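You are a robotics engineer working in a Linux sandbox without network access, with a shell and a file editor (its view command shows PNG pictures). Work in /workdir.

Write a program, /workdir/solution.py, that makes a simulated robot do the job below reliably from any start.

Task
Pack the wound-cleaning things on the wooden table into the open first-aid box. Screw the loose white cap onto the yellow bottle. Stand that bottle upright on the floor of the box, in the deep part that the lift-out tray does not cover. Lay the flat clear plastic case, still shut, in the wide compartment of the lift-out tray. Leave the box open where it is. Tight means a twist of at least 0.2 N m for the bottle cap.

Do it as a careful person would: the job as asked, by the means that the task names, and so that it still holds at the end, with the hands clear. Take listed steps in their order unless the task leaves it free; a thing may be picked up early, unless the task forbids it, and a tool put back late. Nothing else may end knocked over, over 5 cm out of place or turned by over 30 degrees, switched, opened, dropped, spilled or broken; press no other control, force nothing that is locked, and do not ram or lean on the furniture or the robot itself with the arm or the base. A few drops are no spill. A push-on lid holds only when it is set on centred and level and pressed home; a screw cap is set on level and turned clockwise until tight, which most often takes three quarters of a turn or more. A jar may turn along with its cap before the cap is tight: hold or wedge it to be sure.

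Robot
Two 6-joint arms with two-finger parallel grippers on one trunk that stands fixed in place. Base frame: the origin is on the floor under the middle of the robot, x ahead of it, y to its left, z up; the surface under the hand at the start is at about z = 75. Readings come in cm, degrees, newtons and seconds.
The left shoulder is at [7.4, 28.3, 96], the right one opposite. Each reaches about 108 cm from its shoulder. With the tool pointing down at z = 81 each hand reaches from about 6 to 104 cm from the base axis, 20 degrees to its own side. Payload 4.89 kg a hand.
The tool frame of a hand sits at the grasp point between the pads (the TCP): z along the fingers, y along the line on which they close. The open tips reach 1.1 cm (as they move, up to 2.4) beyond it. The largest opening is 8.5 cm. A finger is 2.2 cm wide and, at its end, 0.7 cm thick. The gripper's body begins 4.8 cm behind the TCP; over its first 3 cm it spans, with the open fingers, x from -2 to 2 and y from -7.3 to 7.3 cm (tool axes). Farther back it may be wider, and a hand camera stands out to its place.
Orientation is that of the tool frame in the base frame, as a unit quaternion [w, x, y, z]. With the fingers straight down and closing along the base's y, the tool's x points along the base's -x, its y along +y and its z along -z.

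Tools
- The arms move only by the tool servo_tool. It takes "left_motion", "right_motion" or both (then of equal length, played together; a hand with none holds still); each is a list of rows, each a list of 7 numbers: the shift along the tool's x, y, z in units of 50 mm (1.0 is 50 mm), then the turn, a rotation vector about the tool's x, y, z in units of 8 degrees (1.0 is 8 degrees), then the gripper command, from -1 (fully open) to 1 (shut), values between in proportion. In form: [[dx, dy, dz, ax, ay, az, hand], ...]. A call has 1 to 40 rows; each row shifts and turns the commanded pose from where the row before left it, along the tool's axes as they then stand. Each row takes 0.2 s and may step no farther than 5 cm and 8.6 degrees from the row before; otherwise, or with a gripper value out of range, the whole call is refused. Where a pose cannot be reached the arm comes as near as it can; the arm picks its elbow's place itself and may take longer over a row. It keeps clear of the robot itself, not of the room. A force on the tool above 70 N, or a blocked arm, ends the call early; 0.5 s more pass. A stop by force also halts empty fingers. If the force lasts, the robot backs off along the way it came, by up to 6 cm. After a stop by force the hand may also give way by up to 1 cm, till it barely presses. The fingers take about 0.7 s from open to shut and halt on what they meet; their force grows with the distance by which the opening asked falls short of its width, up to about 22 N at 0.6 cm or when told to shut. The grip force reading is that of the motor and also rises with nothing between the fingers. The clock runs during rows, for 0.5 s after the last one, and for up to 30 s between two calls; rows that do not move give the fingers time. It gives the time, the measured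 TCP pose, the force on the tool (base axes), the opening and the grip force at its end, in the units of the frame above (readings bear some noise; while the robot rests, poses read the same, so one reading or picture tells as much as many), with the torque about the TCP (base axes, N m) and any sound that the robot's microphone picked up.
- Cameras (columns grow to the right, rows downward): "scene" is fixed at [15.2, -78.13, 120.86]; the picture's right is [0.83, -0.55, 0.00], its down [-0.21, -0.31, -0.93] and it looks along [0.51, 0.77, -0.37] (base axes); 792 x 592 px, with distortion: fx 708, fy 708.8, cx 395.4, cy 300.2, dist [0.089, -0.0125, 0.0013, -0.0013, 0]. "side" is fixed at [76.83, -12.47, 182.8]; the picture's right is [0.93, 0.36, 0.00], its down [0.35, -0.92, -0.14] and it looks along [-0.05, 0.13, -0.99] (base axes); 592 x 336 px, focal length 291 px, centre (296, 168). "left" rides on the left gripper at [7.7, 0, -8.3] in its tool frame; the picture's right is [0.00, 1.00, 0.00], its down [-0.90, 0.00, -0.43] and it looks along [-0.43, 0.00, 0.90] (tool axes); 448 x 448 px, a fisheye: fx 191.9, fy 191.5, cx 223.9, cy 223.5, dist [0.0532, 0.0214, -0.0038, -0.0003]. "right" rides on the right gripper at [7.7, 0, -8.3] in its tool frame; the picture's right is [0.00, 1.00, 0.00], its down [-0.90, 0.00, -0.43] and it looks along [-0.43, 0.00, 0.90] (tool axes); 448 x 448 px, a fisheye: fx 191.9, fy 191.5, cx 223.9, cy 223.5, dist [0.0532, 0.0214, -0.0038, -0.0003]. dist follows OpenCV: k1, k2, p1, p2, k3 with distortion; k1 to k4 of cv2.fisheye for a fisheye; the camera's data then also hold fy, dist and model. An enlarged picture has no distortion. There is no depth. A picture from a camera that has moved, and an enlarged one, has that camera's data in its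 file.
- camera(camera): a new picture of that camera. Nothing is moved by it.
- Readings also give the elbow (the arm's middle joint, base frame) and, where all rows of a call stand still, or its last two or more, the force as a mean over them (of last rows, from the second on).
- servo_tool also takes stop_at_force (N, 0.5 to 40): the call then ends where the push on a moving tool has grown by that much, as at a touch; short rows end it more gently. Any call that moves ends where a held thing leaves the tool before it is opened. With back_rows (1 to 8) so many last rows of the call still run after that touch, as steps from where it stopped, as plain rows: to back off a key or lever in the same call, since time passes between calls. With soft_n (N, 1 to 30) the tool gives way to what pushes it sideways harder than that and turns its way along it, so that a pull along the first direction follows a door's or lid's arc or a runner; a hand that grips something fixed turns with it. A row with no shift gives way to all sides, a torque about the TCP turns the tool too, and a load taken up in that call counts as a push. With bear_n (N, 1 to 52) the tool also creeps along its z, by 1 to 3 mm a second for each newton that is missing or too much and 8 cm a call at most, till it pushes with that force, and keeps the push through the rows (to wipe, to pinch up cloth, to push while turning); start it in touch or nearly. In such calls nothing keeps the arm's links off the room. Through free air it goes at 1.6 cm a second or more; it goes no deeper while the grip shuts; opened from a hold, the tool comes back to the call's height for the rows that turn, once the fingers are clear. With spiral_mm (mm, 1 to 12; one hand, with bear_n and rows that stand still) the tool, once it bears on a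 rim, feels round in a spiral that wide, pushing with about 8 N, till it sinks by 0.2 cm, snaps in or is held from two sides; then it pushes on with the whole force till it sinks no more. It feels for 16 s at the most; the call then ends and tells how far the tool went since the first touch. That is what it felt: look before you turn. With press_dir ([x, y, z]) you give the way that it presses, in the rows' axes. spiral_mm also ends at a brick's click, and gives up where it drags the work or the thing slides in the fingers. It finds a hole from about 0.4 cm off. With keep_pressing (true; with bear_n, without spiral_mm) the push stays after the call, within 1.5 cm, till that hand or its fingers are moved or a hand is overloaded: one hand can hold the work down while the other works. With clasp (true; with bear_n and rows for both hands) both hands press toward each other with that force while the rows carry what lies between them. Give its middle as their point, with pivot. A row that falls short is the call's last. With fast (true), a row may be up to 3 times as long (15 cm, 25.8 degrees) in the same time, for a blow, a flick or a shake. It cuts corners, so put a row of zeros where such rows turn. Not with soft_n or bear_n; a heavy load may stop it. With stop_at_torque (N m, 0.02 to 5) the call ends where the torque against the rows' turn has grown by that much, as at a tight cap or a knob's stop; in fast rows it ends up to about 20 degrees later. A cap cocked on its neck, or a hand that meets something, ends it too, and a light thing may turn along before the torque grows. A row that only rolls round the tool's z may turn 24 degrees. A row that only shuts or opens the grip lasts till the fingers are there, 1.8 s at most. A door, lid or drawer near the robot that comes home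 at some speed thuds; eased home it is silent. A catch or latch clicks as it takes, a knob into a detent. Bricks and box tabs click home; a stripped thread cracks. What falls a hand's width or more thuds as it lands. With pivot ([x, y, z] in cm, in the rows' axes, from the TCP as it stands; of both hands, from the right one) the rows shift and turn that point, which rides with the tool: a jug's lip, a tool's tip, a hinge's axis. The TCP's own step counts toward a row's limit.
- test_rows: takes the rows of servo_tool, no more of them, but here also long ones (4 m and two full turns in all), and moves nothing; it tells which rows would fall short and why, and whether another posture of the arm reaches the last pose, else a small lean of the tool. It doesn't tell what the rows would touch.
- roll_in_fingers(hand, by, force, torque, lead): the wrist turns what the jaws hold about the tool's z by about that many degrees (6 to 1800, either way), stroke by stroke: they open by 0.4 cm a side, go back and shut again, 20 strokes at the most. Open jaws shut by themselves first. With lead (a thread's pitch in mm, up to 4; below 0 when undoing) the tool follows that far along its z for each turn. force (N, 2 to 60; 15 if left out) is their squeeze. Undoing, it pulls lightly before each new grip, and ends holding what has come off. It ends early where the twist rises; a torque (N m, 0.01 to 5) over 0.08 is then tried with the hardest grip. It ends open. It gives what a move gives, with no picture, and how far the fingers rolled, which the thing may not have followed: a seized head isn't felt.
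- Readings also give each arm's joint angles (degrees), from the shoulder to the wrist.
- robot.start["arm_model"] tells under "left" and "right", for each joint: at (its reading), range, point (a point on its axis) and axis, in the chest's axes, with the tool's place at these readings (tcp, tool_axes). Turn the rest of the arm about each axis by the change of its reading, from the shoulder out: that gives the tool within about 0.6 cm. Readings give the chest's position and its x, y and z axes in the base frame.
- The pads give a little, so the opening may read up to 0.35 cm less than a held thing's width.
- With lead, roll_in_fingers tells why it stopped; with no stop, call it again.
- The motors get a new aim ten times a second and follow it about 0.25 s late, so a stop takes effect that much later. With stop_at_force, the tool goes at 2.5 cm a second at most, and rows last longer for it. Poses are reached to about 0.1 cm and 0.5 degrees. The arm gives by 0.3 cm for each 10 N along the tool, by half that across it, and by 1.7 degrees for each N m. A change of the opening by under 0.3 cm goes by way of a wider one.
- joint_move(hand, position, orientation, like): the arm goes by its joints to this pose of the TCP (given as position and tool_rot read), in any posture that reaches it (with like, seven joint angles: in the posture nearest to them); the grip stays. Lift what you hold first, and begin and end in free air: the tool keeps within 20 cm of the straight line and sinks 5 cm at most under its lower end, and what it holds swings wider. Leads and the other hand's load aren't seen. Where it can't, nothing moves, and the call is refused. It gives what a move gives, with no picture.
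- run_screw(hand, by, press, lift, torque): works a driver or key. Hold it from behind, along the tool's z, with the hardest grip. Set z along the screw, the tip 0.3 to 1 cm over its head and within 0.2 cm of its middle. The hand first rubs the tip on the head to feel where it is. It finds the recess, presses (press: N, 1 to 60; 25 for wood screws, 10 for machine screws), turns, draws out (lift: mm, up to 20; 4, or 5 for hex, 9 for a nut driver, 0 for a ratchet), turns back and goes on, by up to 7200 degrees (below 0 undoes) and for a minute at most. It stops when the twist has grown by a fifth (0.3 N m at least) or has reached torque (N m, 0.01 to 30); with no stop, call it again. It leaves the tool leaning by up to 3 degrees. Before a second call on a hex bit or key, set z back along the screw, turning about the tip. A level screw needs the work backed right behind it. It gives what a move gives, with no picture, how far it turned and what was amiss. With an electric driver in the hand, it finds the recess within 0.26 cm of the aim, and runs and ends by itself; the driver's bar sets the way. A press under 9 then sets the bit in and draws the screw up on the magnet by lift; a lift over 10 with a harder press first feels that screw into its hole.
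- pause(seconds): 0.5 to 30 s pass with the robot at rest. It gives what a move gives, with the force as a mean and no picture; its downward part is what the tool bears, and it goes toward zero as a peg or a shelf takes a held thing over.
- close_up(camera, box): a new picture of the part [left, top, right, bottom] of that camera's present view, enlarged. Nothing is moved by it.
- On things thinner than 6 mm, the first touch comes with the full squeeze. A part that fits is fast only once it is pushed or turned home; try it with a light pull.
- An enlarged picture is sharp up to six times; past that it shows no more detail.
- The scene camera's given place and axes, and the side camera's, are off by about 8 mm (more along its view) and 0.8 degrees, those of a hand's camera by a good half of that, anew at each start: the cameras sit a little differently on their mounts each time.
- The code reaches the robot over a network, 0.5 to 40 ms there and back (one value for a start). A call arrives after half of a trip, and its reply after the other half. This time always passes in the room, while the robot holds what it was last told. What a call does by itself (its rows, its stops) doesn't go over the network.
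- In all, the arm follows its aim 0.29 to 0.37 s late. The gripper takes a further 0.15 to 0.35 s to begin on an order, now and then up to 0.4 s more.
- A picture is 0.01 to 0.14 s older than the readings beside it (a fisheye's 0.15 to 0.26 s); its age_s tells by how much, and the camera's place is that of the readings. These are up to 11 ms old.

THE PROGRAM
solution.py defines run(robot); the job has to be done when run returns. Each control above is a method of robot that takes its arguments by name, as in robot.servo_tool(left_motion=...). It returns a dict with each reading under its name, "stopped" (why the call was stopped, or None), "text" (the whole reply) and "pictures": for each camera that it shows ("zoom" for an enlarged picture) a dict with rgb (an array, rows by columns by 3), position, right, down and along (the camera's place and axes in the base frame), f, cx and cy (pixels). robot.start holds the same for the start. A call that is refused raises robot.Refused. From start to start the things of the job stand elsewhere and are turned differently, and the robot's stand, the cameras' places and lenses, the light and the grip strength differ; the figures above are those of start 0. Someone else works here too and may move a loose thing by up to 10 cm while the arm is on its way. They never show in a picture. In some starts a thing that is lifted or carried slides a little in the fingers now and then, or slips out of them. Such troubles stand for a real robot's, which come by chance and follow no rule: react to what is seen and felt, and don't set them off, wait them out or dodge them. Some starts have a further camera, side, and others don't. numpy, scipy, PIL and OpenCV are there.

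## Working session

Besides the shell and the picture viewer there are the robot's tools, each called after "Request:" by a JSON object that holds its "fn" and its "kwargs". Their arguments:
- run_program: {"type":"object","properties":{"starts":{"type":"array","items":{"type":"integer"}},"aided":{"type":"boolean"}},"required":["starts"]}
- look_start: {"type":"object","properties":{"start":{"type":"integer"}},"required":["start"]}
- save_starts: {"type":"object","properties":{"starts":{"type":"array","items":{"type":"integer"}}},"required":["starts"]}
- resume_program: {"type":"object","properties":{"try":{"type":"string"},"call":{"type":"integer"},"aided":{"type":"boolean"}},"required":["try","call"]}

Start 0 reads:
time: 0.0
left_position: [55.7, 33.45, 109.36]
left_tool_rot: [0.0, 0.0, 1.0, 0.0]
left_wrist_force: [0.6, 0.2, -1.4]
left_torque: [-0.05, 0.01, 0.0]
left_finger_gap: 8.54
left_gripper_force: 0.1
left_joint angles: [-5.7, -0.4, 0.0, 97.6, 97.2, 90.0, -5.7]
left_elbow: [5.79, 41.36, 138.88]
right_position: [54.2, -14.33, 111.8]
right_tool_rot: [0.0, 0.0, 1.0, 0.0]
right_wrist_force: [-0.3, 0.0, -0.2]
right_torque: [-0.03, -0.02, 0.03]
right_finger_gap: 8.49
right_gripper_force: 0.0
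right_joint angles: [15.9, 6.5, 0.0, 86.8, 93.3, 90.0, 15.9]
right_elbow: [10.58, -40.1, 138.2]
chest position: [0.01, -0.01, 96.0]
chest axes: [[1.0, -0.0002, 0.0], [0.0002, 1.0, 0.0], [0.0, 0.0, 1.0]]
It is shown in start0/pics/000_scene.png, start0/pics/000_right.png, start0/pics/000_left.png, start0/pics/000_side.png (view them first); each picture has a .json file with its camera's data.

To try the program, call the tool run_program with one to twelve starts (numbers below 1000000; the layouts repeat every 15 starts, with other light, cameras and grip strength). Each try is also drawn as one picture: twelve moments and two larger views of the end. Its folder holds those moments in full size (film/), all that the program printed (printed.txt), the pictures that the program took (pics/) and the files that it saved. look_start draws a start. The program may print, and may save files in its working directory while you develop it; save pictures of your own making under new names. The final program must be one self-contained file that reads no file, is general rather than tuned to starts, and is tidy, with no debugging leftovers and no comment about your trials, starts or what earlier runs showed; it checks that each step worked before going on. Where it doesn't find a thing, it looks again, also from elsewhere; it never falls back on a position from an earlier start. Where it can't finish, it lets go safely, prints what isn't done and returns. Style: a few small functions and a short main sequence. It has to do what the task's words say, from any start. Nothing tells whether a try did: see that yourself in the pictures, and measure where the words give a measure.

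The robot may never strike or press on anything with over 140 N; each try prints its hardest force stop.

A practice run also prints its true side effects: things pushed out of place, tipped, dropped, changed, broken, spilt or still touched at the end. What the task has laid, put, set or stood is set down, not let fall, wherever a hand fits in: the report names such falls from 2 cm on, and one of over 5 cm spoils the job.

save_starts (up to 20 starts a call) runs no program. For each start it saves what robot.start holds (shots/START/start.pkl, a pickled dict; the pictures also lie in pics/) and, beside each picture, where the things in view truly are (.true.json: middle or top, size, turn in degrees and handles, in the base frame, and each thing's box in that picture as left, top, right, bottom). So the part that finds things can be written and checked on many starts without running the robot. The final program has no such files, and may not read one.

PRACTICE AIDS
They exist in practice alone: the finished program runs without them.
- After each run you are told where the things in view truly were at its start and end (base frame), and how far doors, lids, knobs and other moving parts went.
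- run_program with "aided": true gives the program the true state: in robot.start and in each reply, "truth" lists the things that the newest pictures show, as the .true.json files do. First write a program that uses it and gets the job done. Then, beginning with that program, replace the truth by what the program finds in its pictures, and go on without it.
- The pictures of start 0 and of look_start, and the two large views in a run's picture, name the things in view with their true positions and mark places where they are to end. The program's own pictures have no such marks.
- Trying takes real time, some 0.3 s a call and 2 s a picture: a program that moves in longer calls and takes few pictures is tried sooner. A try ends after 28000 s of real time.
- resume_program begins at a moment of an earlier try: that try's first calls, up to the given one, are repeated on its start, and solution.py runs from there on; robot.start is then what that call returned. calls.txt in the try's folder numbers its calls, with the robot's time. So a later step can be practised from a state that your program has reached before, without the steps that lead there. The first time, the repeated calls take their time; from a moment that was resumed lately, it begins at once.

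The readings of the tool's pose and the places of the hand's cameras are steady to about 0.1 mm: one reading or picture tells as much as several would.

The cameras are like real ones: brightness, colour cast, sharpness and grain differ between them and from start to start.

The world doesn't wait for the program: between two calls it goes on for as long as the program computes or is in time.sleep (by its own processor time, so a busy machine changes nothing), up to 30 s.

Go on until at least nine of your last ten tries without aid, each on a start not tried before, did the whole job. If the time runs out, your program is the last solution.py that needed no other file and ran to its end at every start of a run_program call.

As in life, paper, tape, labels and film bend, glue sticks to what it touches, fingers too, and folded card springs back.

```bash
cd /workdir; ls -laR . | head -50; cat start0/pics/*.json; nproc; free -g; python3 -c "import cv2, numpy, scipy; print(cv2.__version__, numpy.__version__, scipy.__version__)"
```

```text
.:
total 16
drwxr-xr-x  4 agent agent 4096 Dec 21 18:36 .
drwxr-xr-x 22 root  root  4096 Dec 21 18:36 ..
drwxr-xr-x  2 agent agent 4096 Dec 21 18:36 pics
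drwxr-xr-x  3 agent agent 4096 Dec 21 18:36 start0

./pics:
total 8
drwxr-xr-x 2 agent agent 4096 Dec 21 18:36 .
drwxr-xr-x 4 agent agent 4096 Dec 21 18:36 ..

./start0:
total 12
drwxr-xr-x 3 agent agent 4096 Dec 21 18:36 .
drwxr-xr-x 4 agent agent 4096 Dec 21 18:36 ..
drwxr-xr-x 2 agent agent 4096 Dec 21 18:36 pics

./start0/pics:
total 1300
drwxr-xr-x 2 agent agent   4096 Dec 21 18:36 .
drwxr-xr-x 3 agent agent   4096 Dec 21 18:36 ..
-rw-r--r-- 1 agent agent    268 Jan  1  1970 000_left.json
-rw-r--r-- 1 agent agent 243633 Jan  1  1970 000_left.png
-rw-r--r-- 1 agent agent    271 Jan  1  1970 000_right.json
-rw-r--r-- 1 agent agent 253295 Jan  1  1970 000_right.png
-rw-r--r-- 1 agent agent    274 Jan  1  1970 000_scene.json
-rw-r--r-- 1 agent agent 531828 Jan  1  1970 000_scene.png
-rw-r--r-- 1 agent agent    194 Jan  1  1970 000_side.json
-rw-r--r-- 1 agent agent 273044 Jan  1  1970 000_side.png
{"position": [47.99, 33.5, 117.54], "right": [-0.0015, 1.0, 0.0008], "down": [0.9032, 0.001, 0.4293], "along": [0.4293, 0.0013, -0.9032], "f": 191.9, "cx": 223.9, "cy": 223.5, "fy": 191.5, "dist": [0.0532, 0.0214, -0.0038, -0.0003], "model": "fisheye", "age_s": 0.183}{"position": [46.44, -14.31, 120.04], "right": [-0.0015, 1.0, 0.0011], "down": [0.9031, 0.0009, 0.4294], "along": [0.4294, 0.0016, -0.9031], "f": 191.9, "cx": 223.9, "cy": 223.5, "fy": 191.5, "dist": [0.0532, 0.0214, -0.0038, -0.0003], "model": "fisheye", "age_s": 0.183}{"position": [15.2, -78.13, 120.86], "right": [0.8328, -0.5535, 0.0], "down": [-0.2069, -0.3112, -0.9275], "along": [0.5134, 0.7725, -0.3737], "f": 708.0, "cx": 395.4, "cy": 300.2, "fy": 708.8, "dist": [0.089, -0.0125, 0.0013, -0.0013, 0], "model": "radial", "age_s": 0.045}{"position": [76.83, -12.47, 182.8], "right": [0.9338, 0.3579, 0.0], "down":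 [0.3542, -0.924, -0.1439], "along": [-0.0515, 0.1344, -0.9896], "f": 291.1, "cx": 296.0, "cy": 168.0, "age_s": 0.106}2
               total        used        free      shared  buff/cache   available
Mem:               3           0           3           0           0           3
Swap:              0           0           0
4.12.0 2.3.5 1.16.1
```

View /workdir/start0/pics/000_scene.png

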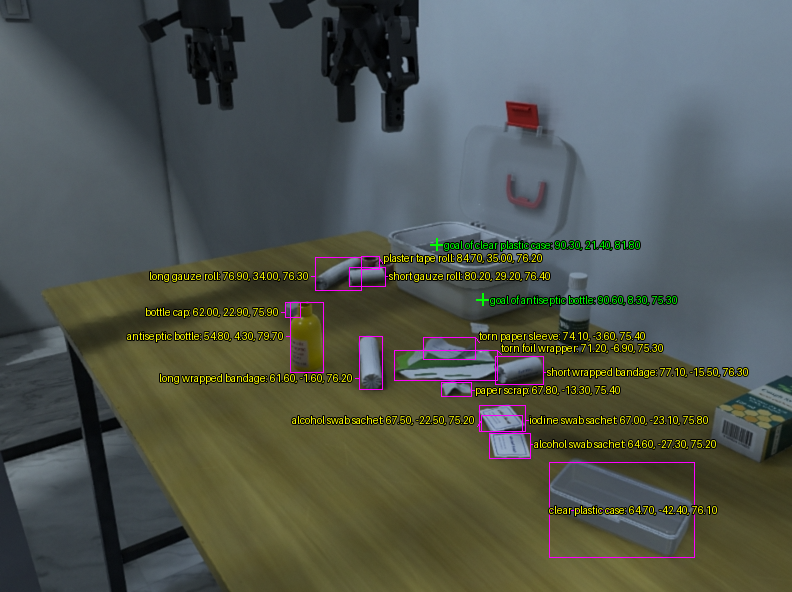

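View /workdir/start0/pics/000_right.png

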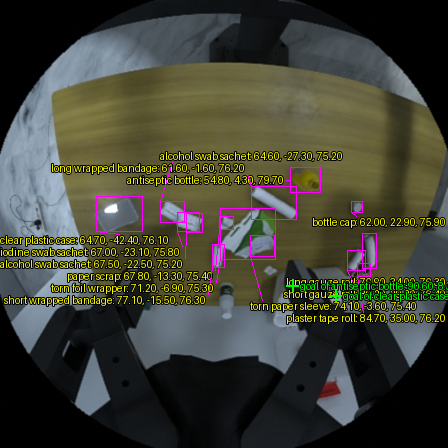

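View /workdir/start0/pics/000_left.png

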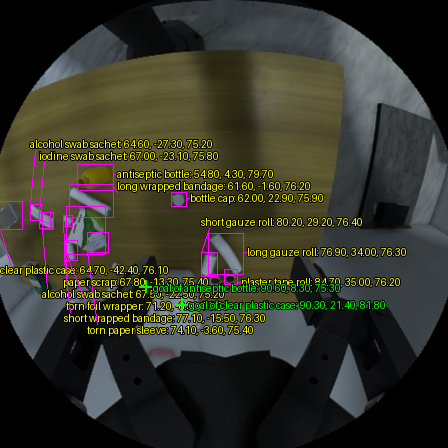

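View /workdir/start0/pics/000_side.png

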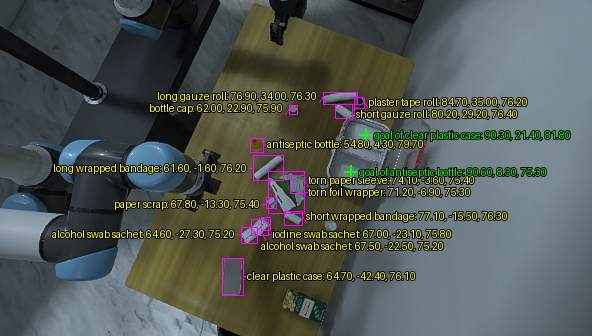

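Request:
{"fn": "save_starts", "kwargs": {"starts": [0,1,2,3,4,5,6,7,8,9,10,11,12,13,14]}}

```text
shots/0: start.pkl, pics/000_scene.true.json, pics/000_right.true.json, pics/000_left.true.json, pics/000_side.true.json
shots/1: start.pkl, pics/000_scene.true.json, pics/000_right.true.json, pics/000_left.true.json, pics/000_side.true.json
shots/2: start.pkl, pics/000_scene.true.json, pics/000_right.true.json, pics/000_left.true.json, pics/000_side.true.json
shots/3: start.pkl, pics/000_scene.true.json, pics/000_right.true.json, pics/000_left.true.json, pics/000_side.true.json
shots/4: start.pkl, pics/000_scene.true.json, pics/000_right.true.json, pics/000_left.true.json, pics/000_side.true.json
shots/5: start.pkl, pics/000_scene.true.json, pics/000_right.true.json, pics/000_left.true.json, pics/000_side.true.json
shots/6: start.pkl, pics/000_scene.true.json, pics/000_right.true.json, pics/000_left.true.json, pics/000_side.true.json
shots/7: start.pkl, pics/000_scene.true.json, pics/000_right.true.json, pics/000_left.true.json, pics/000_side.true.json
shots/8: start.pkl, pics/000_scene.true.json, pics/000_right.true.json, pics/000_left.true.json, pics/000_side.true.json
shots/9: start.pkl, pics/000_scene.true.json, pics/000_right.true.json, pics/000_left.true.json, pics/000_side.true.json
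shots/10: start.pkl, pics/000_scene.true.json, pics/000_right.true.json, pics/000_left.true.json, pics/000_side.true.json
shots/11: start.pkl, pics/000_scene.true.json, pics/000_right.true.json, pics/000_left.true.json, pics/000_side.true.json
shots/12: start.pkl, pics/000_scene.true.json, pics/000_right.true.json, pics/000_left.true.json, pics/000_side.true.json
shots/13: start.pkl, pics/000_scene.true.json, pics/000_right.true.json, pics/000_left.true.json, pics/000_side.true.json
shots/14: start.pkl, pics/000_scene.true.json, pics/000_right.true.json, pics/000_left.true.json, pics/000_side.true.json
```

```bash
cd /workdir; ls shots/0 shots/0/pics; python3 -c "
import pickle, json
d=pickle.load(open('shots/0/start.pkl','rb'))
for k,v in d.items():
    if k=='pictures':
        for c,p in v.items():
            print(c,{a:(b.shape if hasattr(b,'shape') else b) for a,b in p.items()})
    else: print(k,repr(v))
"; cat shots/0/pics/000_scene.true.json; cat shots/0/pics/000_side.true.json
```

```text
shots/0:
pics
start.pkl

shots/0/pics:
000_left.json
000_left.png
000_left.true.json
000_right.json
000_right.png
000_right.true.json
000_scene.json
000_scene.png
000_scene.true.json
000_side.json
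000_side.png
000_side.true.json
stopped None
text 'time: 0.0\nleft_position: [55.7, 33.45, 109.36]\nleft_tool_rot: [0.0, 0.0, 1.0, 0.0]\nleft_wrist_force: [0.6, 0.2, -1.4]\nleft_torque: [-0.05, 0.01, 0.0]\nleft_finger_gap: 8.54\nleft_gripper_force: 0.1\nleft_joint angles: [-5.7, -0.4, 0.0, 97.6, 97.2, 90.0, -5.7]\nleft_elbow: [5.79, 41.36, 138.88]\nright_position: [54.2, -14.33, 111.8]\nright_tool_rot: [0.0, 0.0, 1.0, 0.0]\nright_wrist_force: [-0.3, 0.0, -0.2]\nright_torque: [-0.03, -0.02, 0.03]\nright_finger_gap: 8.49\nright_gripper_force: 0.0\nright_joint angles: [15.9, 6.5, 0.0, 86.8, 93.3, 90.0, 15.9]\nright_elbow: [10.58, -40.1, 138.2]\nchest position: [0.01, -0.01, 96.0]\nchest axes: [[1.0, -0.0002, 0.0], [0.0002, 1.0, 0.0], [0.0, 0.0, 1.0]]'
time 0.0
left_position [55.7, 33.45, 109.36]
left_tool_rot [0.0, 0.0, 1.0, 0.0]
left_wrist_force [0.6, 0.2, -1.4]
left_torque [-0.05, 0.01, 0.0]
left_finger_gap 8.54
left_gripper_force 0.1
left_joint angles [-5.7, -0.4, 0.0, 97.6, 97.2, 90.0, -5.7]
left_elbow [5.79, 41.36, 138.88]
right_position [54.2, -14.33, 111.8]
right_tool_rot [0.0, 0.0, 1.0, 0.0]
right_wrist_force [-0.3, 0.0, -0.2]
right_torque [-0.03, -0.02, 0.03]
right_finger_gap 8.49
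right_gripper_force 0.0
right_joint angles [15.9, 6.5, 0.0, 86.8, 93.3, 90.0, 15.9]
right_elbow [10.58, -40.1, 138.2]
chest position [0.01, -0.01, 96.0]
chest axes [[1.0, -0.0002, 0.0], [0.0002, 1.0, 0.0], [0.0, 0.0, 1.0]]
scene {'position': (3,), 'right': (3,), 'down': (3,), 'along': (3,), 'f': 708.0, 'cx': 395.4, 'cy': 300.2, 'fy': 708.8, 'dist': (5,), 'model': 'radial', 'age_s': 0.045, 'rgb': (592, 792, 3)}
right {'position': (3,), 'right': (3,), 'down': (3,), 'along': (3,), 'f': 191.9, 'cx': 223.9, 'cy': 223.5, 'fy': 191.5, 'dist': (4,), 'model': 'fisheye', 'age_s': 0.183, 'rgb': (448, 448, 3)}
left {'position': (3,), 'right': (3,), 'down': (3,), 'along': (3,), 'f': 191.9, 'cx': 223.9, 'cy': 223.5, 'fy': 191.5, 'dist': (4,), 'model': 'fisheye', 'age_s': 0.183, 'rgb': (448, 448, 3)}
side {'position': (3,), 'right': (3,), 'down': (3,), 'along': (3,), 'f': 291.1, 'cx': 296.0, 'cy': 168.0, 'age_s': 0.106, 'rgb': (336, 592, 3)}
arm_model {'left': {'at': [-5.67, -0.38, 0.0, 97.62, 97.24, 90.0, -5.68], 'range': [[-170.0, 170.0], [-95.0, 112.0], [0.0, 0.0], [2.0, 164.0], [-66.0, 273.0], [-170.0, 170.0], [-175.0, 175.0]], 'point': [[6.0, 42.0, 0.0], [7.36, 28.27, 0.0], [7.36, 28.27, 0.0], [5.79, 41.28, 42.5], [44.49, 45.12, 37.56], [45.74, 32.48, 37.56], [55.69, 33.46, 27.56]], 'axis': [[0.0, 0.0, -1.0], [-0.0987, 0.9951, 0.0], [0.0, 0.0, 0.0], [-0.0987, 0.9951, 0.0], [0.0987, -0.9951, 0.0], [0.9951, 0.0987, 0.0], [0.0, 0.0, 1.0]], 'slides': [False, False, False, False, False, False, False], 'tcp': [55.69, 33.46, 13.36], 'tool_axes': [[-1.0, 0.0002, 0.0], [0.0002, 1.0, 0.0], [0.0, 0.0, -1.0]]}, 'right': {'at': [15.91, 6.49, 0.0, 86.78, 93.27, 89.98, 15.92], 'range': [[-170.0, 170.0], [-95.0, 112.0], [0.0, 0.0], [2.0, 164.0], [-66.0, 273.0], [-170.0, 170.0], [-175.0, 175.0]],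 'point': [[6.0, -42.0, 0.0], [2.22, -28.73, 0.0], [2.22, -28.73, 0.0], [10.42, -40.01, 42.23], [48.06, -29.28, 40.0], [44.58, -17.07, 40.0], [54.2, -14.32, 30.0]], 'axis': [[0.0, 0.0, 1.0], [-0.2742, 0.9617, 0.0], [0.0, 0.0, 0.0], [-0.2742, 0.9617, 0.0], [0.2742, -0.9617, 0.0], [-0.9617, -0.2742, -0.0001], [0.0, 0.0004, -1.0]], 'slides': [False, False, False, False, False, False, False], 'tcp': [54.2, -14.32, 15.8], 'tool_axes': [[-1.0, 0.0001, 0.0], [0.0001, 1.0, 0.0004], [0.0, 0.0004, -1.0]]}}
{"time_s": 0.0, "things": [{"name": "antiseptic bottle", "centre": [54.8, 4.3, 79.7], "size": [4.3, 4.2, 9.5], "yaw": -70.0, "tilt": 0, "foot_top_z": [75.0, 84.5], "box": [290, 302, 323, 372]}, {"name": "first-aid box well", "top": [90.6, 8.3, 75.3], "size": [10.0, 13.2], "yaw": -89.0}, {"name": "clear plastic case", "centre": [64.7, -42.4, 76.1], "size": [12.1, 6.2, 2.3], "yaw": -71.0, "tilt": 0, "foot_top_z": [75.0, 77.3], "box": [549, 462, 694, 557]}, {"name": "wide tray well", "top": [90.3, 21.4, 81.8], "size": [7.0, 13.6], "yaw": -89.0}, {"name": "bottle cap", "centre": [62.0, 22.9, 75.9], "size": [2.9, 2.8, 1.8], "yaw": -90.0, "tilt": 0, "foot_top_z": [75.0, 76.8], "box": [285, 302, 300, 317]}, {"name": "long wrapped bandage", "centre": [61.6, -1.6, 76.2], "corners": [[65.7, 3.0, 76.5], [63.5, 4.3, 76.0], [57.6, -6.2, 76.0], [59.8, -7.4, 76.0]], "top_z": 77.5, "box": [359, 336, 382, 389]}, {"name": "paper scrap", "centre": [67.8, -13.3, 75.4], "corners": [[69.3, -13.0, 75.5], [66.8, -11.4, 75.0], [65.7, -13.9, 75.0], [68.9, -15.2, 75.0]], "top_z": 76.0, "box": [441, 382, 471, 396]}, {"name": "iodine swab sachet", "centre": [67.0, -23.1, 75.8], "corners": [[69.7, -21.5, 76.0], [65.9, -20.2, 75.7], [64.3, -24.7, 75.7], [68.1, -26.1, 75.9]], "top_z": 76.0, "box": [479, 405, 525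, 431]}, {"name": "long gauze roll", "centre": [76.9, 34.0, 76.3], "corners": [[83.1, 35.9, 76.7], [81.4, 38.1, 76.4], [71.1, 32.2, 76.4], [72.2, 29.7, 75.8]], "top_z": 77.6, "box": [315, 257, 361, 290]}, {"name": "alcohol swab sachet", "centre": [67.5, -22.5, 75.2], "corners": [[70.3, -21.1, 75.2], [66.7, -19.5, 75.2], [64.7, -23.9, 75.1], [68.3, -25.5, 75.1]], "top_z": 75.2, "box": [481, 415, 522, 431]}, {"name": "alcohol swab sachet", "centre": [64.6, -27.3, 75.2], "corners": [[67.6, -26.4, 75.2], [64.3, -24.2, 75.2], [61.6, -28.1, 75.1], [64.9, -30.4, 75.1]], "top_z": 75.2, "box": [489, 433, 530, 458]}, {"name": "torn foil wrapper", "centre": [71.2, -6.9, 75.3], "corners": [[78.4, -7.8, 75.9], [69.2, 0.1, 75.0], [63.1, -5.9, 76.2], [73.6, -14.9, 77.0]], "top_z": 77.0, "box": [394, 350, 497, 380]}, {"name": "short gauze roll", "centre": [80.2, 29.2, 76.4], "corners": [[83.6, 29.9, 76.1], [77.6, 31.2, 76.4], [76.9, 28.6, 76.6], [82.8, 27.0, 76.1]], "top_z": 77.7, "box": [349, 267, 385, 286]}, {"name": "short wrapped bandage", "centre": [77.1, -15.5, 76.3], "corners": [[80.3, -14.6, 76.0], [74.3, -13.9, 76.5], [74.0, -16.4, 76.0], [80.0, -17.1, 76.0]], "top_z": 77.5, "box": [495, 356, 543, 384]}, {"name": "torn paper sleeve", "centre": [74.1, -3.6, 75.4], "corners": [[77.4, -5.8, 76.5], [75.4, -0.3, 76.0], [71.2, -1.2, 75.4], [73.0, -6.8, 75.9]], "top_z": 76.6, "box": [423, 337, 475, 359]}, {"name": "plaster tape roll", "centre": [84.7, 35.0, 76.2], "size": [3.6, 3.6, 2.5], "yaw": 132.0, "tilt": 0, "foot_top_z": [75.0, 77.5], "box": [361, 256, 379, 269]}]}{"time_s": 0.0, "things": [{"name": "antiseptic bottle", "centre": [54.8, 4.3, 79.7], "size": [4.3, 4.2, 9.5], "yaw": -70.0, "tilt": 0, "foot_top_z": [75.0, 84.5], "box": [250, 138, 263, 152]}, {"name": "first-aid box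 well", "top": [90.6, 8.3, 75.3], "size": [10.0, 13.2], "yaw": -89.0}, {"name": "clear plastic case", "centre": [64.7, -42.4, 76.1], "size": [12.1, 6.2, 2.3], "yaw": -71.0, "tilt": 0, "foot_top_z": [75.0, 77.3], "box": [222, 258, 243, 295]}, {"name": "wide tray well", "top": [90.3, 21.4, 81.8], "size": [7.0, 13.6], "yaw": -89.0}, {"name": "bottle cap", "centre": [62.0, 22.9, 75.9], "size": [2.9, 2.8, 1.8], "yaw": -90.0, "tilt": 0, "foot_top_z": [75.0, 76.8], "box": [289, 105, 297, 114]}, {"name": "long wrapped bandage", "centre": [61.6, -1.6, 76.2], "corners": [[65.7, 3.0, 76.5], [63.5, 4.3, 76.0], [57.6, -6.2, 76.0], [59.8, -7.4, 76.0]], "top_z": 77.5, "box": [253, 155, 283, 180]}, {"name": "paper scrap", "centre": [67.8, -13.3, 75.4], "corners": [[69.3, -13.0, 75.5], [66.8, -11.4, 75.0], [65.7, -13.9, 75.0], [68.9, -15.2, 75.0]], "top_z": 76.0, "box": [266, 197, 276, 208]}, {"name": "iodine swab sachet", "centre": [67.0, -23.1, 75.8], "corners": [[69.7, -21.5, 76.0], [65.9, -20.2, 75.7], [64.3, -24.7, 75.7], [68.1, -26.1, 75.9]], "top_z": 76.0, "box": [251, 219, 268, 235]}, {"name": "long gauze roll", "centre": [76.9, 34.0, 76.3], "corners": [[83.1, 35.9, 76.7], [81.4, 38.1, 76.4], [71.1, 32.2, 76.4], [72.2, 29.7, 75.8]], "top_z": 77.6, "box": [323, 92, 357, 104]}, {"name": "alcohol swab sachet", "centre": [67.5, -22.5, 75.2], "corners": [[70.3, -21.1, 75.2], [66.7, -19.5, 75.2], [64.7, -23.9, 75.1], [68.3, -25.5, 75.1]], "top_z": 75.2, "box": [261, 217, 270, 230]}, {"name": "alcohol swab sachet", "centre": [64.6, -27.3, 75.2], "corners": [[67.6, -26.4, 75.2], [64.3, -24.2, 75.2], [61.6, -28.1, 75.1], [64.9, -30.4, 75.1]], "top_z": 75.2, "box": [241, 227, 257, 243]}, {"name": "torn foil wrapper", "centre": [71.2, -6.9, 75.3], "corners": [[78.4, -7.8, 75.9], [69.2, 0.1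, 75.0], [63.1, -5.9, 76.2], [73.6, -14.9, 77.0]], "top_z": 77.0, "box": [268, 171, 304, 213]}, {"name": "short gauze roll", "centre": [80.2, 29.2, 76.4], "corners": [[83.6, 29.9, 76.1], [77.6, 31.2, 76.4], [76.9, 28.6, 76.6], [82.8, 27.0, 76.1]], "top_z": 77.7, "box": [335, 104, 352, 118]}, {"name": "short wrapped bandage", "centre": [77.1, -15.5, 76.3], "corners": [[80.3, -14.6, 76.0], [74.3, -13.9, 76.5], [74.0, -16.4, 76.0], [80.0, -17.1, 76.0]], "top_z": 77.5, "box": [284, 211, 302, 225]}, {"name": "torn paper sleeve", "centre": [74.1, -3.6, 75.4], "corners": [[77.4, -5.8, 76.5], [75.4, -0.3, 76.0], [71.2, -1.2, 75.4], [73.0, -6.8, 75.9]], "top_z": 76.6, "box": [290, 175, 304, 193]}, {"name": "plaster tape roll", "centre": [84.7, 35.0, 76.2], "size": [3.6, 3.6, 2.5], "yaw": 132.0, "tilt": 0, "foot_top_z": [75.0, 77.5], "box": [354, 97, 364, 108]}]}
```

```bash
cd /workdir; python3 -c "
import pickle, json, glob
for s in range(15):
    d=pickle.load(open(f'shots/{s}/start.pkl','rb'))
    print('==',s,d['left_position'],d['right_position'],d['chest position'],d['chest axes'][0],list(d['pictures']), d['pictures']['scene']['position'], d['pictures']['scene']['along'], d['pictures']['scene']['f'],d['pictures']['scene']['rgb'].shape, d['pictures']['left']['f'],d['pictures']['left']['rgb'].shape)
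    seen={}
    for f in glob.glob(f'shots/{s}/pics/*.true.json'):
        for t in json.load(open(f))['things']:
            seen.setdefault(t['name'],t)
    for n in ['antiseptic bottle','bottle cap','clear plastic case','first-aid box well','wide tray well']:
        t=seen.get(n); 
        print('   ',n,{k:v for k,v in t.items() if k not in('name','box')} if t else None)
    print('   others',[n for n in seen])
"
python3 -c "
from PIL import Image
for name,cam in [('m_scene','scene'),('m_side','side')]:
    ims=[Image.open(f'/workdir/shots/{s}/pics/000_{cam}.png') for s in range(15)]
    w,h=528,395
    M=Image.new('RGB',(w*3,h*5))
    for i,im in enumerate(ims):
        im=im.copy(); im.thumbnail((w,h)); M.paste(im,((i%3)*w,(i//3)*h))
    M.save(f'/tmp/{name}.png')
"
```

```text
== 0 [55.7, 33.45, 109.36] [54.2, -14.33, 111.8] [0.01, -0.01, 96.0] [1.0, -0.0002, 0.0] ['scene', 'right', 'left', 'side'] [ 15.2  -78.13 120.86] [ 0.5134  0.7725 -0.3737] 708.0 (592, 792, 3) 191.9 (448, 448, 3)
    antiseptic bottle {'centre': [54.8, 4.3, 79.7], 'size': [4.3, 4.2, 9.5], 'yaw': -70.0, 'tilt': 0, 'foot_top_z': [75.0, 84.5]}
    bottle cap {'centre': [62.0, 22.9, 75.9], 'size': [2.9, 2.8, 1.8], 'yaw': -90.0, 'tilt': 0, 'foot_top_z': [75.0, 76.8]}
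    clear plastic case {'centre': [64.7, -42.4, 76.1], 'size': [12.1, 6.2, 2.3], 'yaw': -71.0, 'tilt': 0, 'foot_top_z': [75.0, 77.3]}
    first-aid box well {'top': [90.6, 8.3, 75.3], 'size': [10.0, 13.2], 'yaw': -89.0}
    wide tray well {'top': [90.3, 21.4, 81.8], 'size': [7.0, 13.6], 'yaw': -89.0}
   others ['antiseptic bottle', 'first-aid box well', 'clear plastic case', 'wide tray well', 'bottle cap', 'long wrapped bandage', 'paper scrap', 'iodine swab sachet', 'long gauze roll', 'alcohol swab sachet', 'torn foil wrapper', 'short gauze roll', 'short wrapped bandage', 'torn paper sleeve', 'plaster tape roll']
== 1 [59.6, 45.32, 105.15] [58.84, -14.8, 111.95] [0.01, -0.0, 96.02] [1.0, -0.0002, 0.0] ['scene', 'right', 'left', 'side'] [  -4.66 -143.83  138.8 ] [ 0.4282  0.8612 -0.2737] 785.2 (592, 792, 3) 191.9 (448, 448, 3)
    antiseptic bottle {'centre': [55.7, 20.2, 79.7], 'size': [4.3, 4.2, 9.5], 'yaw': -43.0, 'tilt': 0, 'foot_top_z': [75.0, 84.5]}
    bottle cap {'centre': [62.0, 22.9, 75.9], 'size': [2.9, 2.8, 1.8], 'yaw': -90.0, 'tilt': 0, 'foot_top_z': [75.0, 76.8]}
    clear plastic case {'centre': [88.5, -27.7, 76.1], 'size': [12.1, 6.2, 2.3], 'yaw': -87.0, 'tilt': 0, 'foot_top_z': [75.0, 77.3]}
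    first-aid box well {'top': [90.6, 8.3, 75.3], 'size': [10.0, 13.2], 'yaw': -89.0}
    wide tray well {'top': [90.3, 21.4, 81.8], 'size': [7.0, 13.6], 'yaw': -89.0}
   others ['antiseptic bottle', 'first-aid box well', 'clear plastic case', 'wide tray well', 'long gauze roll', 'bottle cap', 'paper scrap', 'iodine swab sachet', 'long wrapped bandage', 'alcohol swab sachet', 'short gauze roll', 'torn foil wrapper', 'plaster tape roll', 'short wrapped bandage']
== 2 [57.49, 46.82, 105.53] [47.09, -5.71, 111.77] [-0.01, 0.01, 96.01] [1.0, -0.0002, 0.0] ['scene', 'right', 'left', 'side'] [ 20.69  75.69 118.02] [ 0.5384 -0.7804 -0.318 ] 785.2 (592, 792, 3) 191.9 (448, 448, 3)
    antiseptic bottle {'centre': [66.5, 31.5, 79.7], 'size': [4.3, 4.2, 9.5], 'yaw': -134.0, 'tilt': 0, 'foot_top_z': [75.0, 84.5]}
    bottle cap {'centre': [62.0, 22.9, 75.9], 'size': [2.9, 2.8, 1.8], 'yaw': -90.0, 'tilt': 0, 'foot_top_z': [75.0, 76.8]}
    clear plastic case {'centre': [57.7, -15.5, 76.1], 'size': [12.1, 6.2, 2.3], 'yaw': -83.0, 'tilt': 0, 'foot_top_z': [75.0, 77.3]}
    first-aid box well {'top': [90.6, 8.3, 75.3], 'size': [10.0, 13.2], 'yaw': -89.0}
    wide tray well {'top': [90.3, 21.4, 81.8], 'size': [7.0, 13.6], 'yaw': -89.0}
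   others ['antiseptic bottle', 'first-aid box well', 'clear plastic case', 'wide tray well', 'clear case lid', 'long gauze roll', 'bottle cap', 'long wrapped bandage', 'short gauze roll', 'plaster tape roll', 'paper scrap', 'torn foil wrapper', 'iodine swab sachet']
== 3 [64.61, 39.16, 103.87] [54.4, -13.48, 108.67] [0.02, 0.01, 96.0] [1.0, -0.0002, 0.0] ['scene', 'right', 'left', 'side'] [  9.83  61.58 124.83] [ 0.6485 -0.6344 -0.4206] 785.2 (592, 792, 3) 191.9 (448, 448, 3)
    antiseptic bottle {'centre': [56.4, 28.1, 79.7], 'size': [4.3, 4.2, 9.5], 'yaw': 130.0, 'tilt': 0, 'foot_top_z': [75.0, 84.5]}
    bottle cap {'centre': [62.0, 17.9, 75.9], 'size': [2.9, 2.8, 1.8], 'yaw': -90.0, 'tilt': 0, 'foot_top_z': [75.0, 76.8]}
    clear plastic case {'centre': [54.4, -27.0, 76.1], 'size': [12.1, 6.2, 2.3], 'yaw': 129.0, 'tilt': 0, 'foot_top_z': [75.0, 77.3]}
    first-aid box well {'top': [90.6, 3.3, 75.3], 'size': [10.0, 13.2], 'yaw': -89.0}
    wide tray well {'top': [90.3, 16.4, 81.8], 'size': [7.0, 13.6], 'yaw': -89.0}
   others ['antiseptic bottle', 'first-aid box well', 'clear plastic case', 'wide tray well', 'long gauze roll', 'clear case lid', 'long wrapped bandage', 'short gauze roll', 'bottle cap', 'plaster tape roll', 'paper scrap', 'torn foil wrapper', 'iodine swab sachet', 'alcohol swab sachet', 'torn paper sleeve']
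== 4 [51.8, 34.64, 110.72] [47.33, -3.4, 111.76] [0.01, 0.02, 95.99] [1.0, -0.0002, 0.0] ['scene', 'right', 'left', 'side'] [ -8.59  52.06 121.13] [ 0.8029 -0.482  -0.3509] 785.2 (592, 792, 3) 191.9 (448, 448, 3)
    antiseptic bottle {'centre': [50.7, 28.8, 79.7], 'size': [4.3, 4.2, 9.5], 'yaw': 147.0, 'tilt': 0, 'foot_top_z': [75.0, 84.5]}
    bottle cap {'centre': [57.0, 22.9, 75.9], 'size': [2.9, 2.8, 1.8], 'yaw': -90.0, 'tilt': 0, 'foot_top_z': [75.0, 76.8]}
    clear plastic case {'centre': [76.3, -28.7, 76.1], 'size': [12.1, 6.2, 2.3], 'yaw': 154.0, 'tilt': 0, 'foot_top_z': [75.0, 77.3]}
    first-aid box well {'top': [85.6, 8.3, 75.3], 'size': [10.0, 13.2], 'yaw': -89.0}
    wide tray well {'top': [85.3, 21.4, 81.8], 'size': [7.0, 13.6], 'yaw': -89.0}
   others ['antiseptic bottle', 'first-aid box well', 'clear plastic case', 'wide tray well', 'long wrapped bandage', 'bottle cap', 'long gauze roll', 'paper scrap', 'torn foil wrapper', 'short gauze roll', 'torn paper sleeve', 'iodine swab sachet', 'alcohol swab sachet', 'plaster tape roll']
== 5 [60.41, 29.0, 110.27] [64.32, -24.9, 109.22] [-0.0, -0.01, 95.99] [1.0, -0.0002, 0.0] ['scene', 'right', 'left', 'side'] [ 17.3   58.22 118.7 ] [ 0.668  -0.6759 -0.3114] 785.2 (592, 792, 3) 191.9 (448, 448, 3)
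    antiseptic bottle {'centre': [68.5, 5.4, 79.7], 'size': [4.3, 4.2, 9.5], 'yaw': -172.0, 'tilt': 0, 'foot_top_z': [75.0, 84.5]}
    bottle cap {'centre': [62.0, 22.9, 75.9], 'size': [2.9, 2.8, 1.8], 'yaw': -90.0, 'tilt': 0, 'foot_top_z': [75.0, 76.8]}
    clear plastic case {'centre': [81.5, -28.3, 76.1], 'size': [12.1, 6.2, 2.3], 'yaw': 29.0, 'tilt': 0, 'foot_top_z': [75.0, 77.3]}
    first-aid box well {'top': [90.6, 8.3, 75.3], 'size': [10.0, 13.2], 'yaw': -89.0}
    wide tray well {'top': [90.3, 21.4, 81.8], 'size': [7.0, 13.6], 'yaw': -89.0}
   others ['antiseptic bottle', 'first-aid box well', 'clear plastic case', 'wide tray well', 'iodine swab sachet', 'alcohol swab sachet', 'bottle cap', 'paper scrap', 'clear case lid', 'short wrapped bandage', 'long gauze roll', 'torn foil wrapper', 'short gauze roll', 'long wrapped bandage']
== 6 [63.89, 34.04, 105.81] [54.51, -13.12, 111.87] [0.0, -0.02, 95.99] [1.0, -0.0002, 0.0] ['scene', 'right', 'left', 'side'] [  17.78 -105.7   143.1 ] [ 0.4036  0.7955 -0.4519] 785.2 (592, 792, 3) 191.9 (448, 448, 3)
    antiseptic bottle {'centre': [80.7, 21.1, 79.7], 'size': [4.3, 4.2, 9.5], 'yaw': -77.0, 'tilt': 0, 'foot_top_z': [75.0, 84.5]}
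    bottle cap {'centre': [67.0, 22.9, 75.9], 'size': [2.9, 2.8, 1.8], 'yaw': -90.0, 'tilt': 0, 'foot_top_z': [75.0, 76.8]}
    clear plastic case {'centre': [61.0, -41.6, 76.1], 'size': [12.1, 6.2, 2.3], 'yaw': 102.0, 'tilt': 0, 'foot_top_z': [75.0, 77.3]}
    first-aid box well {'top': [95.6, 8.3, 75.3], 'size': [10.0, 13.2], 'yaw': -89.0}
    wide tray well {'top': [95.3, 21.4, 81.8], 'size': [7.0, 13.6], 'yaw': -89.0}
   others ['antiseptic bottle', 'first-aid box well', 'clear plastic case', 'wide tray well', 'bottle cap', 'long gauze roll', 'short gauze roll', 'plaster tape roll', 'long wrapped bandage', 'paper scrap', 'iodine swab sachet', 'alcohol swab sachet', 'lift-out tray', 'torn foil wrapper']
== 7 [55.71, 33.8, 103.63] [53.87, -15.53, 112.92] [0.01, 0.0, 96.01] [1.0, -0.0002, 0.0] ['scene', 'right', 'left', 'side'] [ 42.06  77.89 111.8 ] [ 0.2176 -0.9429 -0.2522] 663.3 (592, 792, 3) 191.9 (448, 448, 3)
    antiseptic bottle {'centre': [52.8, 11.5, 79.7], 'size': [4.3, 4.2, 9.5], 'yaw': -113.0, 'tilt': 0, 'foot_top_z': [75.0, 84.5]}
    bottle cap {'centre': [57.0, 22.9, 75.9], 'size': [2.9, 2.8, 1.8], 'yaw': -90.0, 'tilt': 0, 'foot_top_z': [75.0, 76.8]}
    clear plastic case {'centre': [57.6, -41.6, 76.1], 'size': [12.1, 6.2, 2.3], 'yaw': 57.0, 'tilt': 0, 'foot_top_z': [75.0, 77.3]}
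    first-aid box well {'top': [85.6, 8.3, 75.3], 'size': [10.0, 13.2], 'yaw': -89.0}
    wide tray well {'top': [85.3, 21.4, 81.8], 'size': [7.0, 13.6], 'yaw': -89.0}
   others ['antiseptic bottle', 'first-aid box well', 'clear plastic case', 'wide tray well', 'bottle cap', 'long gauze roll', 'short gauze roll', 'plaster tape roll', 'paper scrap', 'iodine swab sachet', 'long wrapped bandage', 'alcohol swab sachet', 'lift-out tray', 'torn foil wrapper']
== 8 [54.75, 40.25, 107.44] [54.82, -11.69, 103.27] [-0.0, -0.01, 96.0] [1.0, -0.0002, 0.0] ['scene', 'right', 'left', 'side'] [ 45.96 -84.49 118.68] [ 0.1493  0.9063 -0.3954] 699.1 (592, 792, 3) 191.9 (448, 448, 3)
    antiseptic bottle {'centre': [54.5, 19.3, 79.7], 'size': [4.3, 4.2, 9.5], 'yaw': 174.0, 'tilt': 0, 'foot_top_z': [75.0, 84.5]}
    bottle cap {'centre': [62.0, 22.9, 75.9], 'size': [2.9, 2.8, 1.8], 'yaw': -90.0, 'tilt': 0, 'foot_top_z': [75.0, 76.8]}
    clear plastic case {'centre': [64.2, -35.2, 76.1], 'size': [12.1, 6.2, 2.3], 'yaw': 139.0, 'tilt': 0, 'foot_top_z': [75.0, 77.3]}
    first-aid box well {'top': [90.6, 8.3, 75.3], 'size': [10.0, 13.2], 'yaw': -89.0}
    wide tray well {'top': [90.3, 21.4, 81.8], 'size': [7.0, 13.6], 'yaw': -89.0}
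   others ['antiseptic bottle', 'first-aid box well', 'clear plastic case', 'wide tray well', 'long wrapped bandage', 'paper scrap', 'iodine swab sachet', 'alcohol swab sachet', 'torn foil wrapper', 'torn paper sleeve', 'short wrapped bandage', 'clear case lid', 'bottle cap', 'long gauze roll']
== 9 [45.53, 42.33, 109.63] [55.36, -8.79, 112.72] [0.01, -0.0, 96.02] [1.0, 0.0, 0.0] ['scene', 'right', 'left', 'side'] [ 15.4  113.86 126.09] [ 0.4341 -0.8534 -0.2887] 785.2 (592, 792, 3) 191.9 (448, 448, 3)
    antiseptic bottle {'centre': [61.0, 36.6, 79.7], 'size': [4.3, 4.2, 9.5], 'yaw': 146.0, 'tilt': 0, 'foot_top_z': [75.0, 84.5]}
    bottle cap {'centre': [57.0, 27.9, 75.9], 'size': [2.9, 2.8, 1.8], 'yaw': -90.0, 'tilt': 0, 'foot_top_z': [75.0, 76.8]}
    clear plastic case {'centre': [74.6, -22.3, 76.1], 'size': [12.1, 6.2, 2.3], 'yaw': 111.0, 'tilt': 0, 'foot_top_z': [75.0, 77.3]}
    first-aid box well {'top': [85.6, 13.3, 75.3], 'size': [10.0, 13.2], 'yaw': -89.0}
    wide tray well {'top': [85.3, 26.4, 81.8], 'size': [7.0, 13.6], 'yaw': -89.0}
   others ['antiseptic bottle', 'first-aid box well', 'clear plastic case', 'wide tray well', 'paper scrap', 'bottle cap', 'long wrapped bandage', 'iodine swab sachet', 'alcohol swab sachet', 'torn foil wrapper', 'short wrapped bandage', 'torn paper sleeve', 'clear case lid', 'long gauze roll']
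== 10 [58.13, 36.62, 108.74] [54.0, -14.98, 108.15] [-0.01, 0.0, 96.0] [1.0, -0.0002, 0.0] ['scene', 'right', 'left', 'side'] [ 11.21  59.94 107.68] [ 0.6926 -0.7058 -0.149 ] 785.2 (592, 792, 3) 191.9 (448, 448, 3)
    antiseptic bottle {'centre': [70.7, 16.5, 79.7], 'size': [4.3, 4.2, 9.5], 'yaw': -127.0, 'tilt': 0, 'foot_top_z': [75.0, 84.5]}
    bottle cap {'centre': [62.0, 22.9, 75.9], 'size': [2.9, 2.8, 1.8], 'yaw': -90.0, 'tilt': 0, 'foot_top_z': [75.0, 76.8]}
    clear plastic case {'centre': [55.3, -25.1, 76.1], 'size': [12.1, 6.2, 2.3], 'yaw': 107.0, 'tilt': 0, 'foot_top_z': [75.0, 77.3]}
    first-aid box well {'top': [90.6, 8.3, 75.3], 'size': [10.0, 13.2], 'yaw': -89.0}
    wide tray well {'top': [90.3, 21.4, 81.8], 'size': [7.0, 13.6], 'yaw': -89.0}
   others ['antiseptic bottle', 'first-aid box well', 'clear plastic case', 'wide tray well', 'clear case lid', 'long wrapped bandage', 'paper scrap', 'bottle cap', 'iodine swab sachet', 'alcohol swab sachet', 'long gauze roll', 'torn foil wrapper', 'short wrapped bandage', 'short gauze roll', 'torn paper sleeve']
== 11 [51.52, 22.09, 102.59] [64.37, -26.92, 111.56] [-0.01, -0.0, 96.01] [1.0, -0.0002, 0.0] ['scene', 'right', 'left', 'side'] [ 10.29  82.9  135.01] [ 0.5644 -0.7328 -0.3801] 785.2 (592, 792, 3) 191.9 (448, 448, 3)
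    antiseptic bottle {'centre': [72.4, 7.4, 79.7], 'size': [4.3, 4.2, 9.5], 'yaw': 54.0, 'tilt': 0, 'foot_top_z': [75.0, 84.5]}
    bottle cap {'centre': [62.0, 22.9, 75.9], 'size': [2.9, 2.8, 1.8], 'yaw': -90.0, 'tilt': 0, 'foot_top_z': [75.0, 76.8]}
    clear plastic case {'centre': [70.7, -49.2, 76.1], 'size': [12.1, 6.2, 2.3], 'yaw': -174.0, 'tilt': 0, 'foot_top_z': [75.0, 77.3]}
    first-aid box well {'top': [90.6, 8.3, 75.3], 'size': [10.0, 13.2], 'yaw': -89.0}
    wide tray well {'top': [90.3, 21.4, 81.8], 'size': [7.0, 13.6], 'yaw': -89.0}
   others ['antiseptic bottle', 'first-aid box well', 'clear plastic case', 'wide tray well', 'bottle cap', 'iodine swab sachet', 'alcohol swab sachet', 'long wrapped bandage', 'long gauze roll', 'paper scrap', 'short wrapped bandage', 'short gauze roll', 'clear case lid', 'torn foil wrapper']
== 12 [68.22, 31.6, 105.43] [60.7, -29.75, 102.89] [-0.0, 0.01, 96.01] [1.0, -0.0002, 0.0] ['scene', 'right', 'left', 'side'] [ 48.34  71.67 123.68] [ 0.2554 -0.8922 -0.3725] 700.8 (592, 792, 3) 191.9 (448, 448, 3)
    antiseptic bottle {'centre': [63.2, 2.4, 79.7], 'size': [4.3, 4.2, 9.5], 'yaw': 1.0, 'tilt': 0, 'foot_top_z': [75.0, 84.5]}
    bottle cap {'centre': [67.0, 17.9, 75.9], 'size': [2.9, 2.8, 1.8], 'yaw': -90.0, 'tilt': 0, 'foot_top_z': [75.0, 76.8]}
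    clear plastic case {'centre': [69.0, -46.3, 76.1], 'size': [12.1, 6.2, 2.3], 'yaw': -163.0, 'tilt': 0, 'foot_top_z': [75.0, 77.3]}
    first-aid box well {'top': [95.6, 3.3, 75.3], 'size': [10.0, 13.2], 'yaw': -89.0}
    wide tray well {'top': [95.3, 16.4, 81.8], 'size': [7.0, 13.6], 'yaw': -89.0}
   others ['antiseptic bottle', 'first-aid box well', 'clear plastic case', 'wide tray well', 'alcohol swab sachet', 'iodine swab sachet', 'clear case lid', 'paper scrap', 'long gauze roll', 'bottle cap', 'short gauze roll', 'short wrapped bandage', 'long wrapped bandage', 'torn foil wrapper', 'plaster tape roll']
== 13 [59.83, 22.69, 108.75] [62.1, -24.73, 110.37] [0.01, 0.01, 95.99] [1.0, -0.0002, 0.0] ['scene', 'right', 'left', 'side'] [ 24.26  45.89 127.79] [ 0.6424 -0.6074 -0.4673] 785.2 (592, 792, 3) 191.9 (448, 448, 3)
    antiseptic bottle {'centre': [72.2, -1.7, 79.7], 'size': [4.3, 4.2, 9.5], 'yaw': -111.0, 'tilt': 0, 'foot_top_z': [75.0, 84.5]}
    bottle cap {'centre': [62.0, 17.9, 75.9], 'size': [2.9, 2.8, 1.8], 'yaw': -90.0, 'tilt': 0, 'foot_top_z': [75.0, 76.8]}
    clear plastic case {'centre': [73.4, -42.5, 76.1], 'size': [12.1, 6.2, 2.3], 'yaw': -157.0, 'tilt': 0, 'foot_top_z': [75.0, 77.3]}
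    first-aid box well {'top': [90.6, 3.3, 75.3], 'size': [10.0, 13.2], 'yaw': -89.0}
    wide tray well {'top': [90.3, 16.4, 81.8], 'size': [7.0, 13.6], 'yaw': -89.0}
   others ['antiseptic bottle', 'first-aid box well', 'clear plastic case', 'wide tray well', 'bottle cap', 'iodine swab sachet', 'alcohol swab sachet', 'paper scrap', 'long gauze roll', 'short wrapped bandage', 'short gauze roll', 'torn foil wrapper', 'long wrapped bandage', 'clear case lid']
== 14 [55.86, 39.29, 105.16] [58.35, -17.19, 110.31] [0.0, -0.01, 96.0] [1.0, -0.0002, 0.0] ['scene', 'right', 'left', 'side'] [  5.31  63.06 109.75] [ 0.7365 -0.649  -0.191 ] 785.2 (592, 792, 3) 191.9 (448, 448, 3)
    antiseptic bottle {'centre': [60.0, 28.7, 79.7], 'size': [4.3, 4.2, 9.5], 'yaw': -178.0, 'tilt': 0, 'foot_top_z': [75.0, 84.5]}
    bottle cap {'centre': [67.0, 17.9, 75.9], 'size': [2.9, 2.8, 1.8], 'yaw': -90.0, 'tilt': 0, 'foot_top_z': [75.0, 76.8]}
    clear plastic case {'centre': [79.5, -46.1, 76.1], 'size': [12.1, 6.2, 2.3], 'yaw': 76.0, 'tilt': 0, 'foot_top_z': [75.0, 77.3]}
    first-aid box well {'top': [95.6, 3.3, 75.3], 'size': [10.0, 13.2], 'yaw': -89.0}
    wide tray well {'top': [95.3, 16.4, 81.8], 'size': [7.0, 13.6], 'yaw': -89.0}
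   others ['antiseptic bottle', 'first-aid box well', 'clear plastic case', 'wide tray well', 'long wrapped bandage', 'bottle cap', 'paper scrap', 'iodine swab sachet', 'alcohol swab sachet', 'torn foil wrapper', 'long gauze roll', 'torn paper sleeve', 'short wrapped bandage', 'short gauze roll']
```

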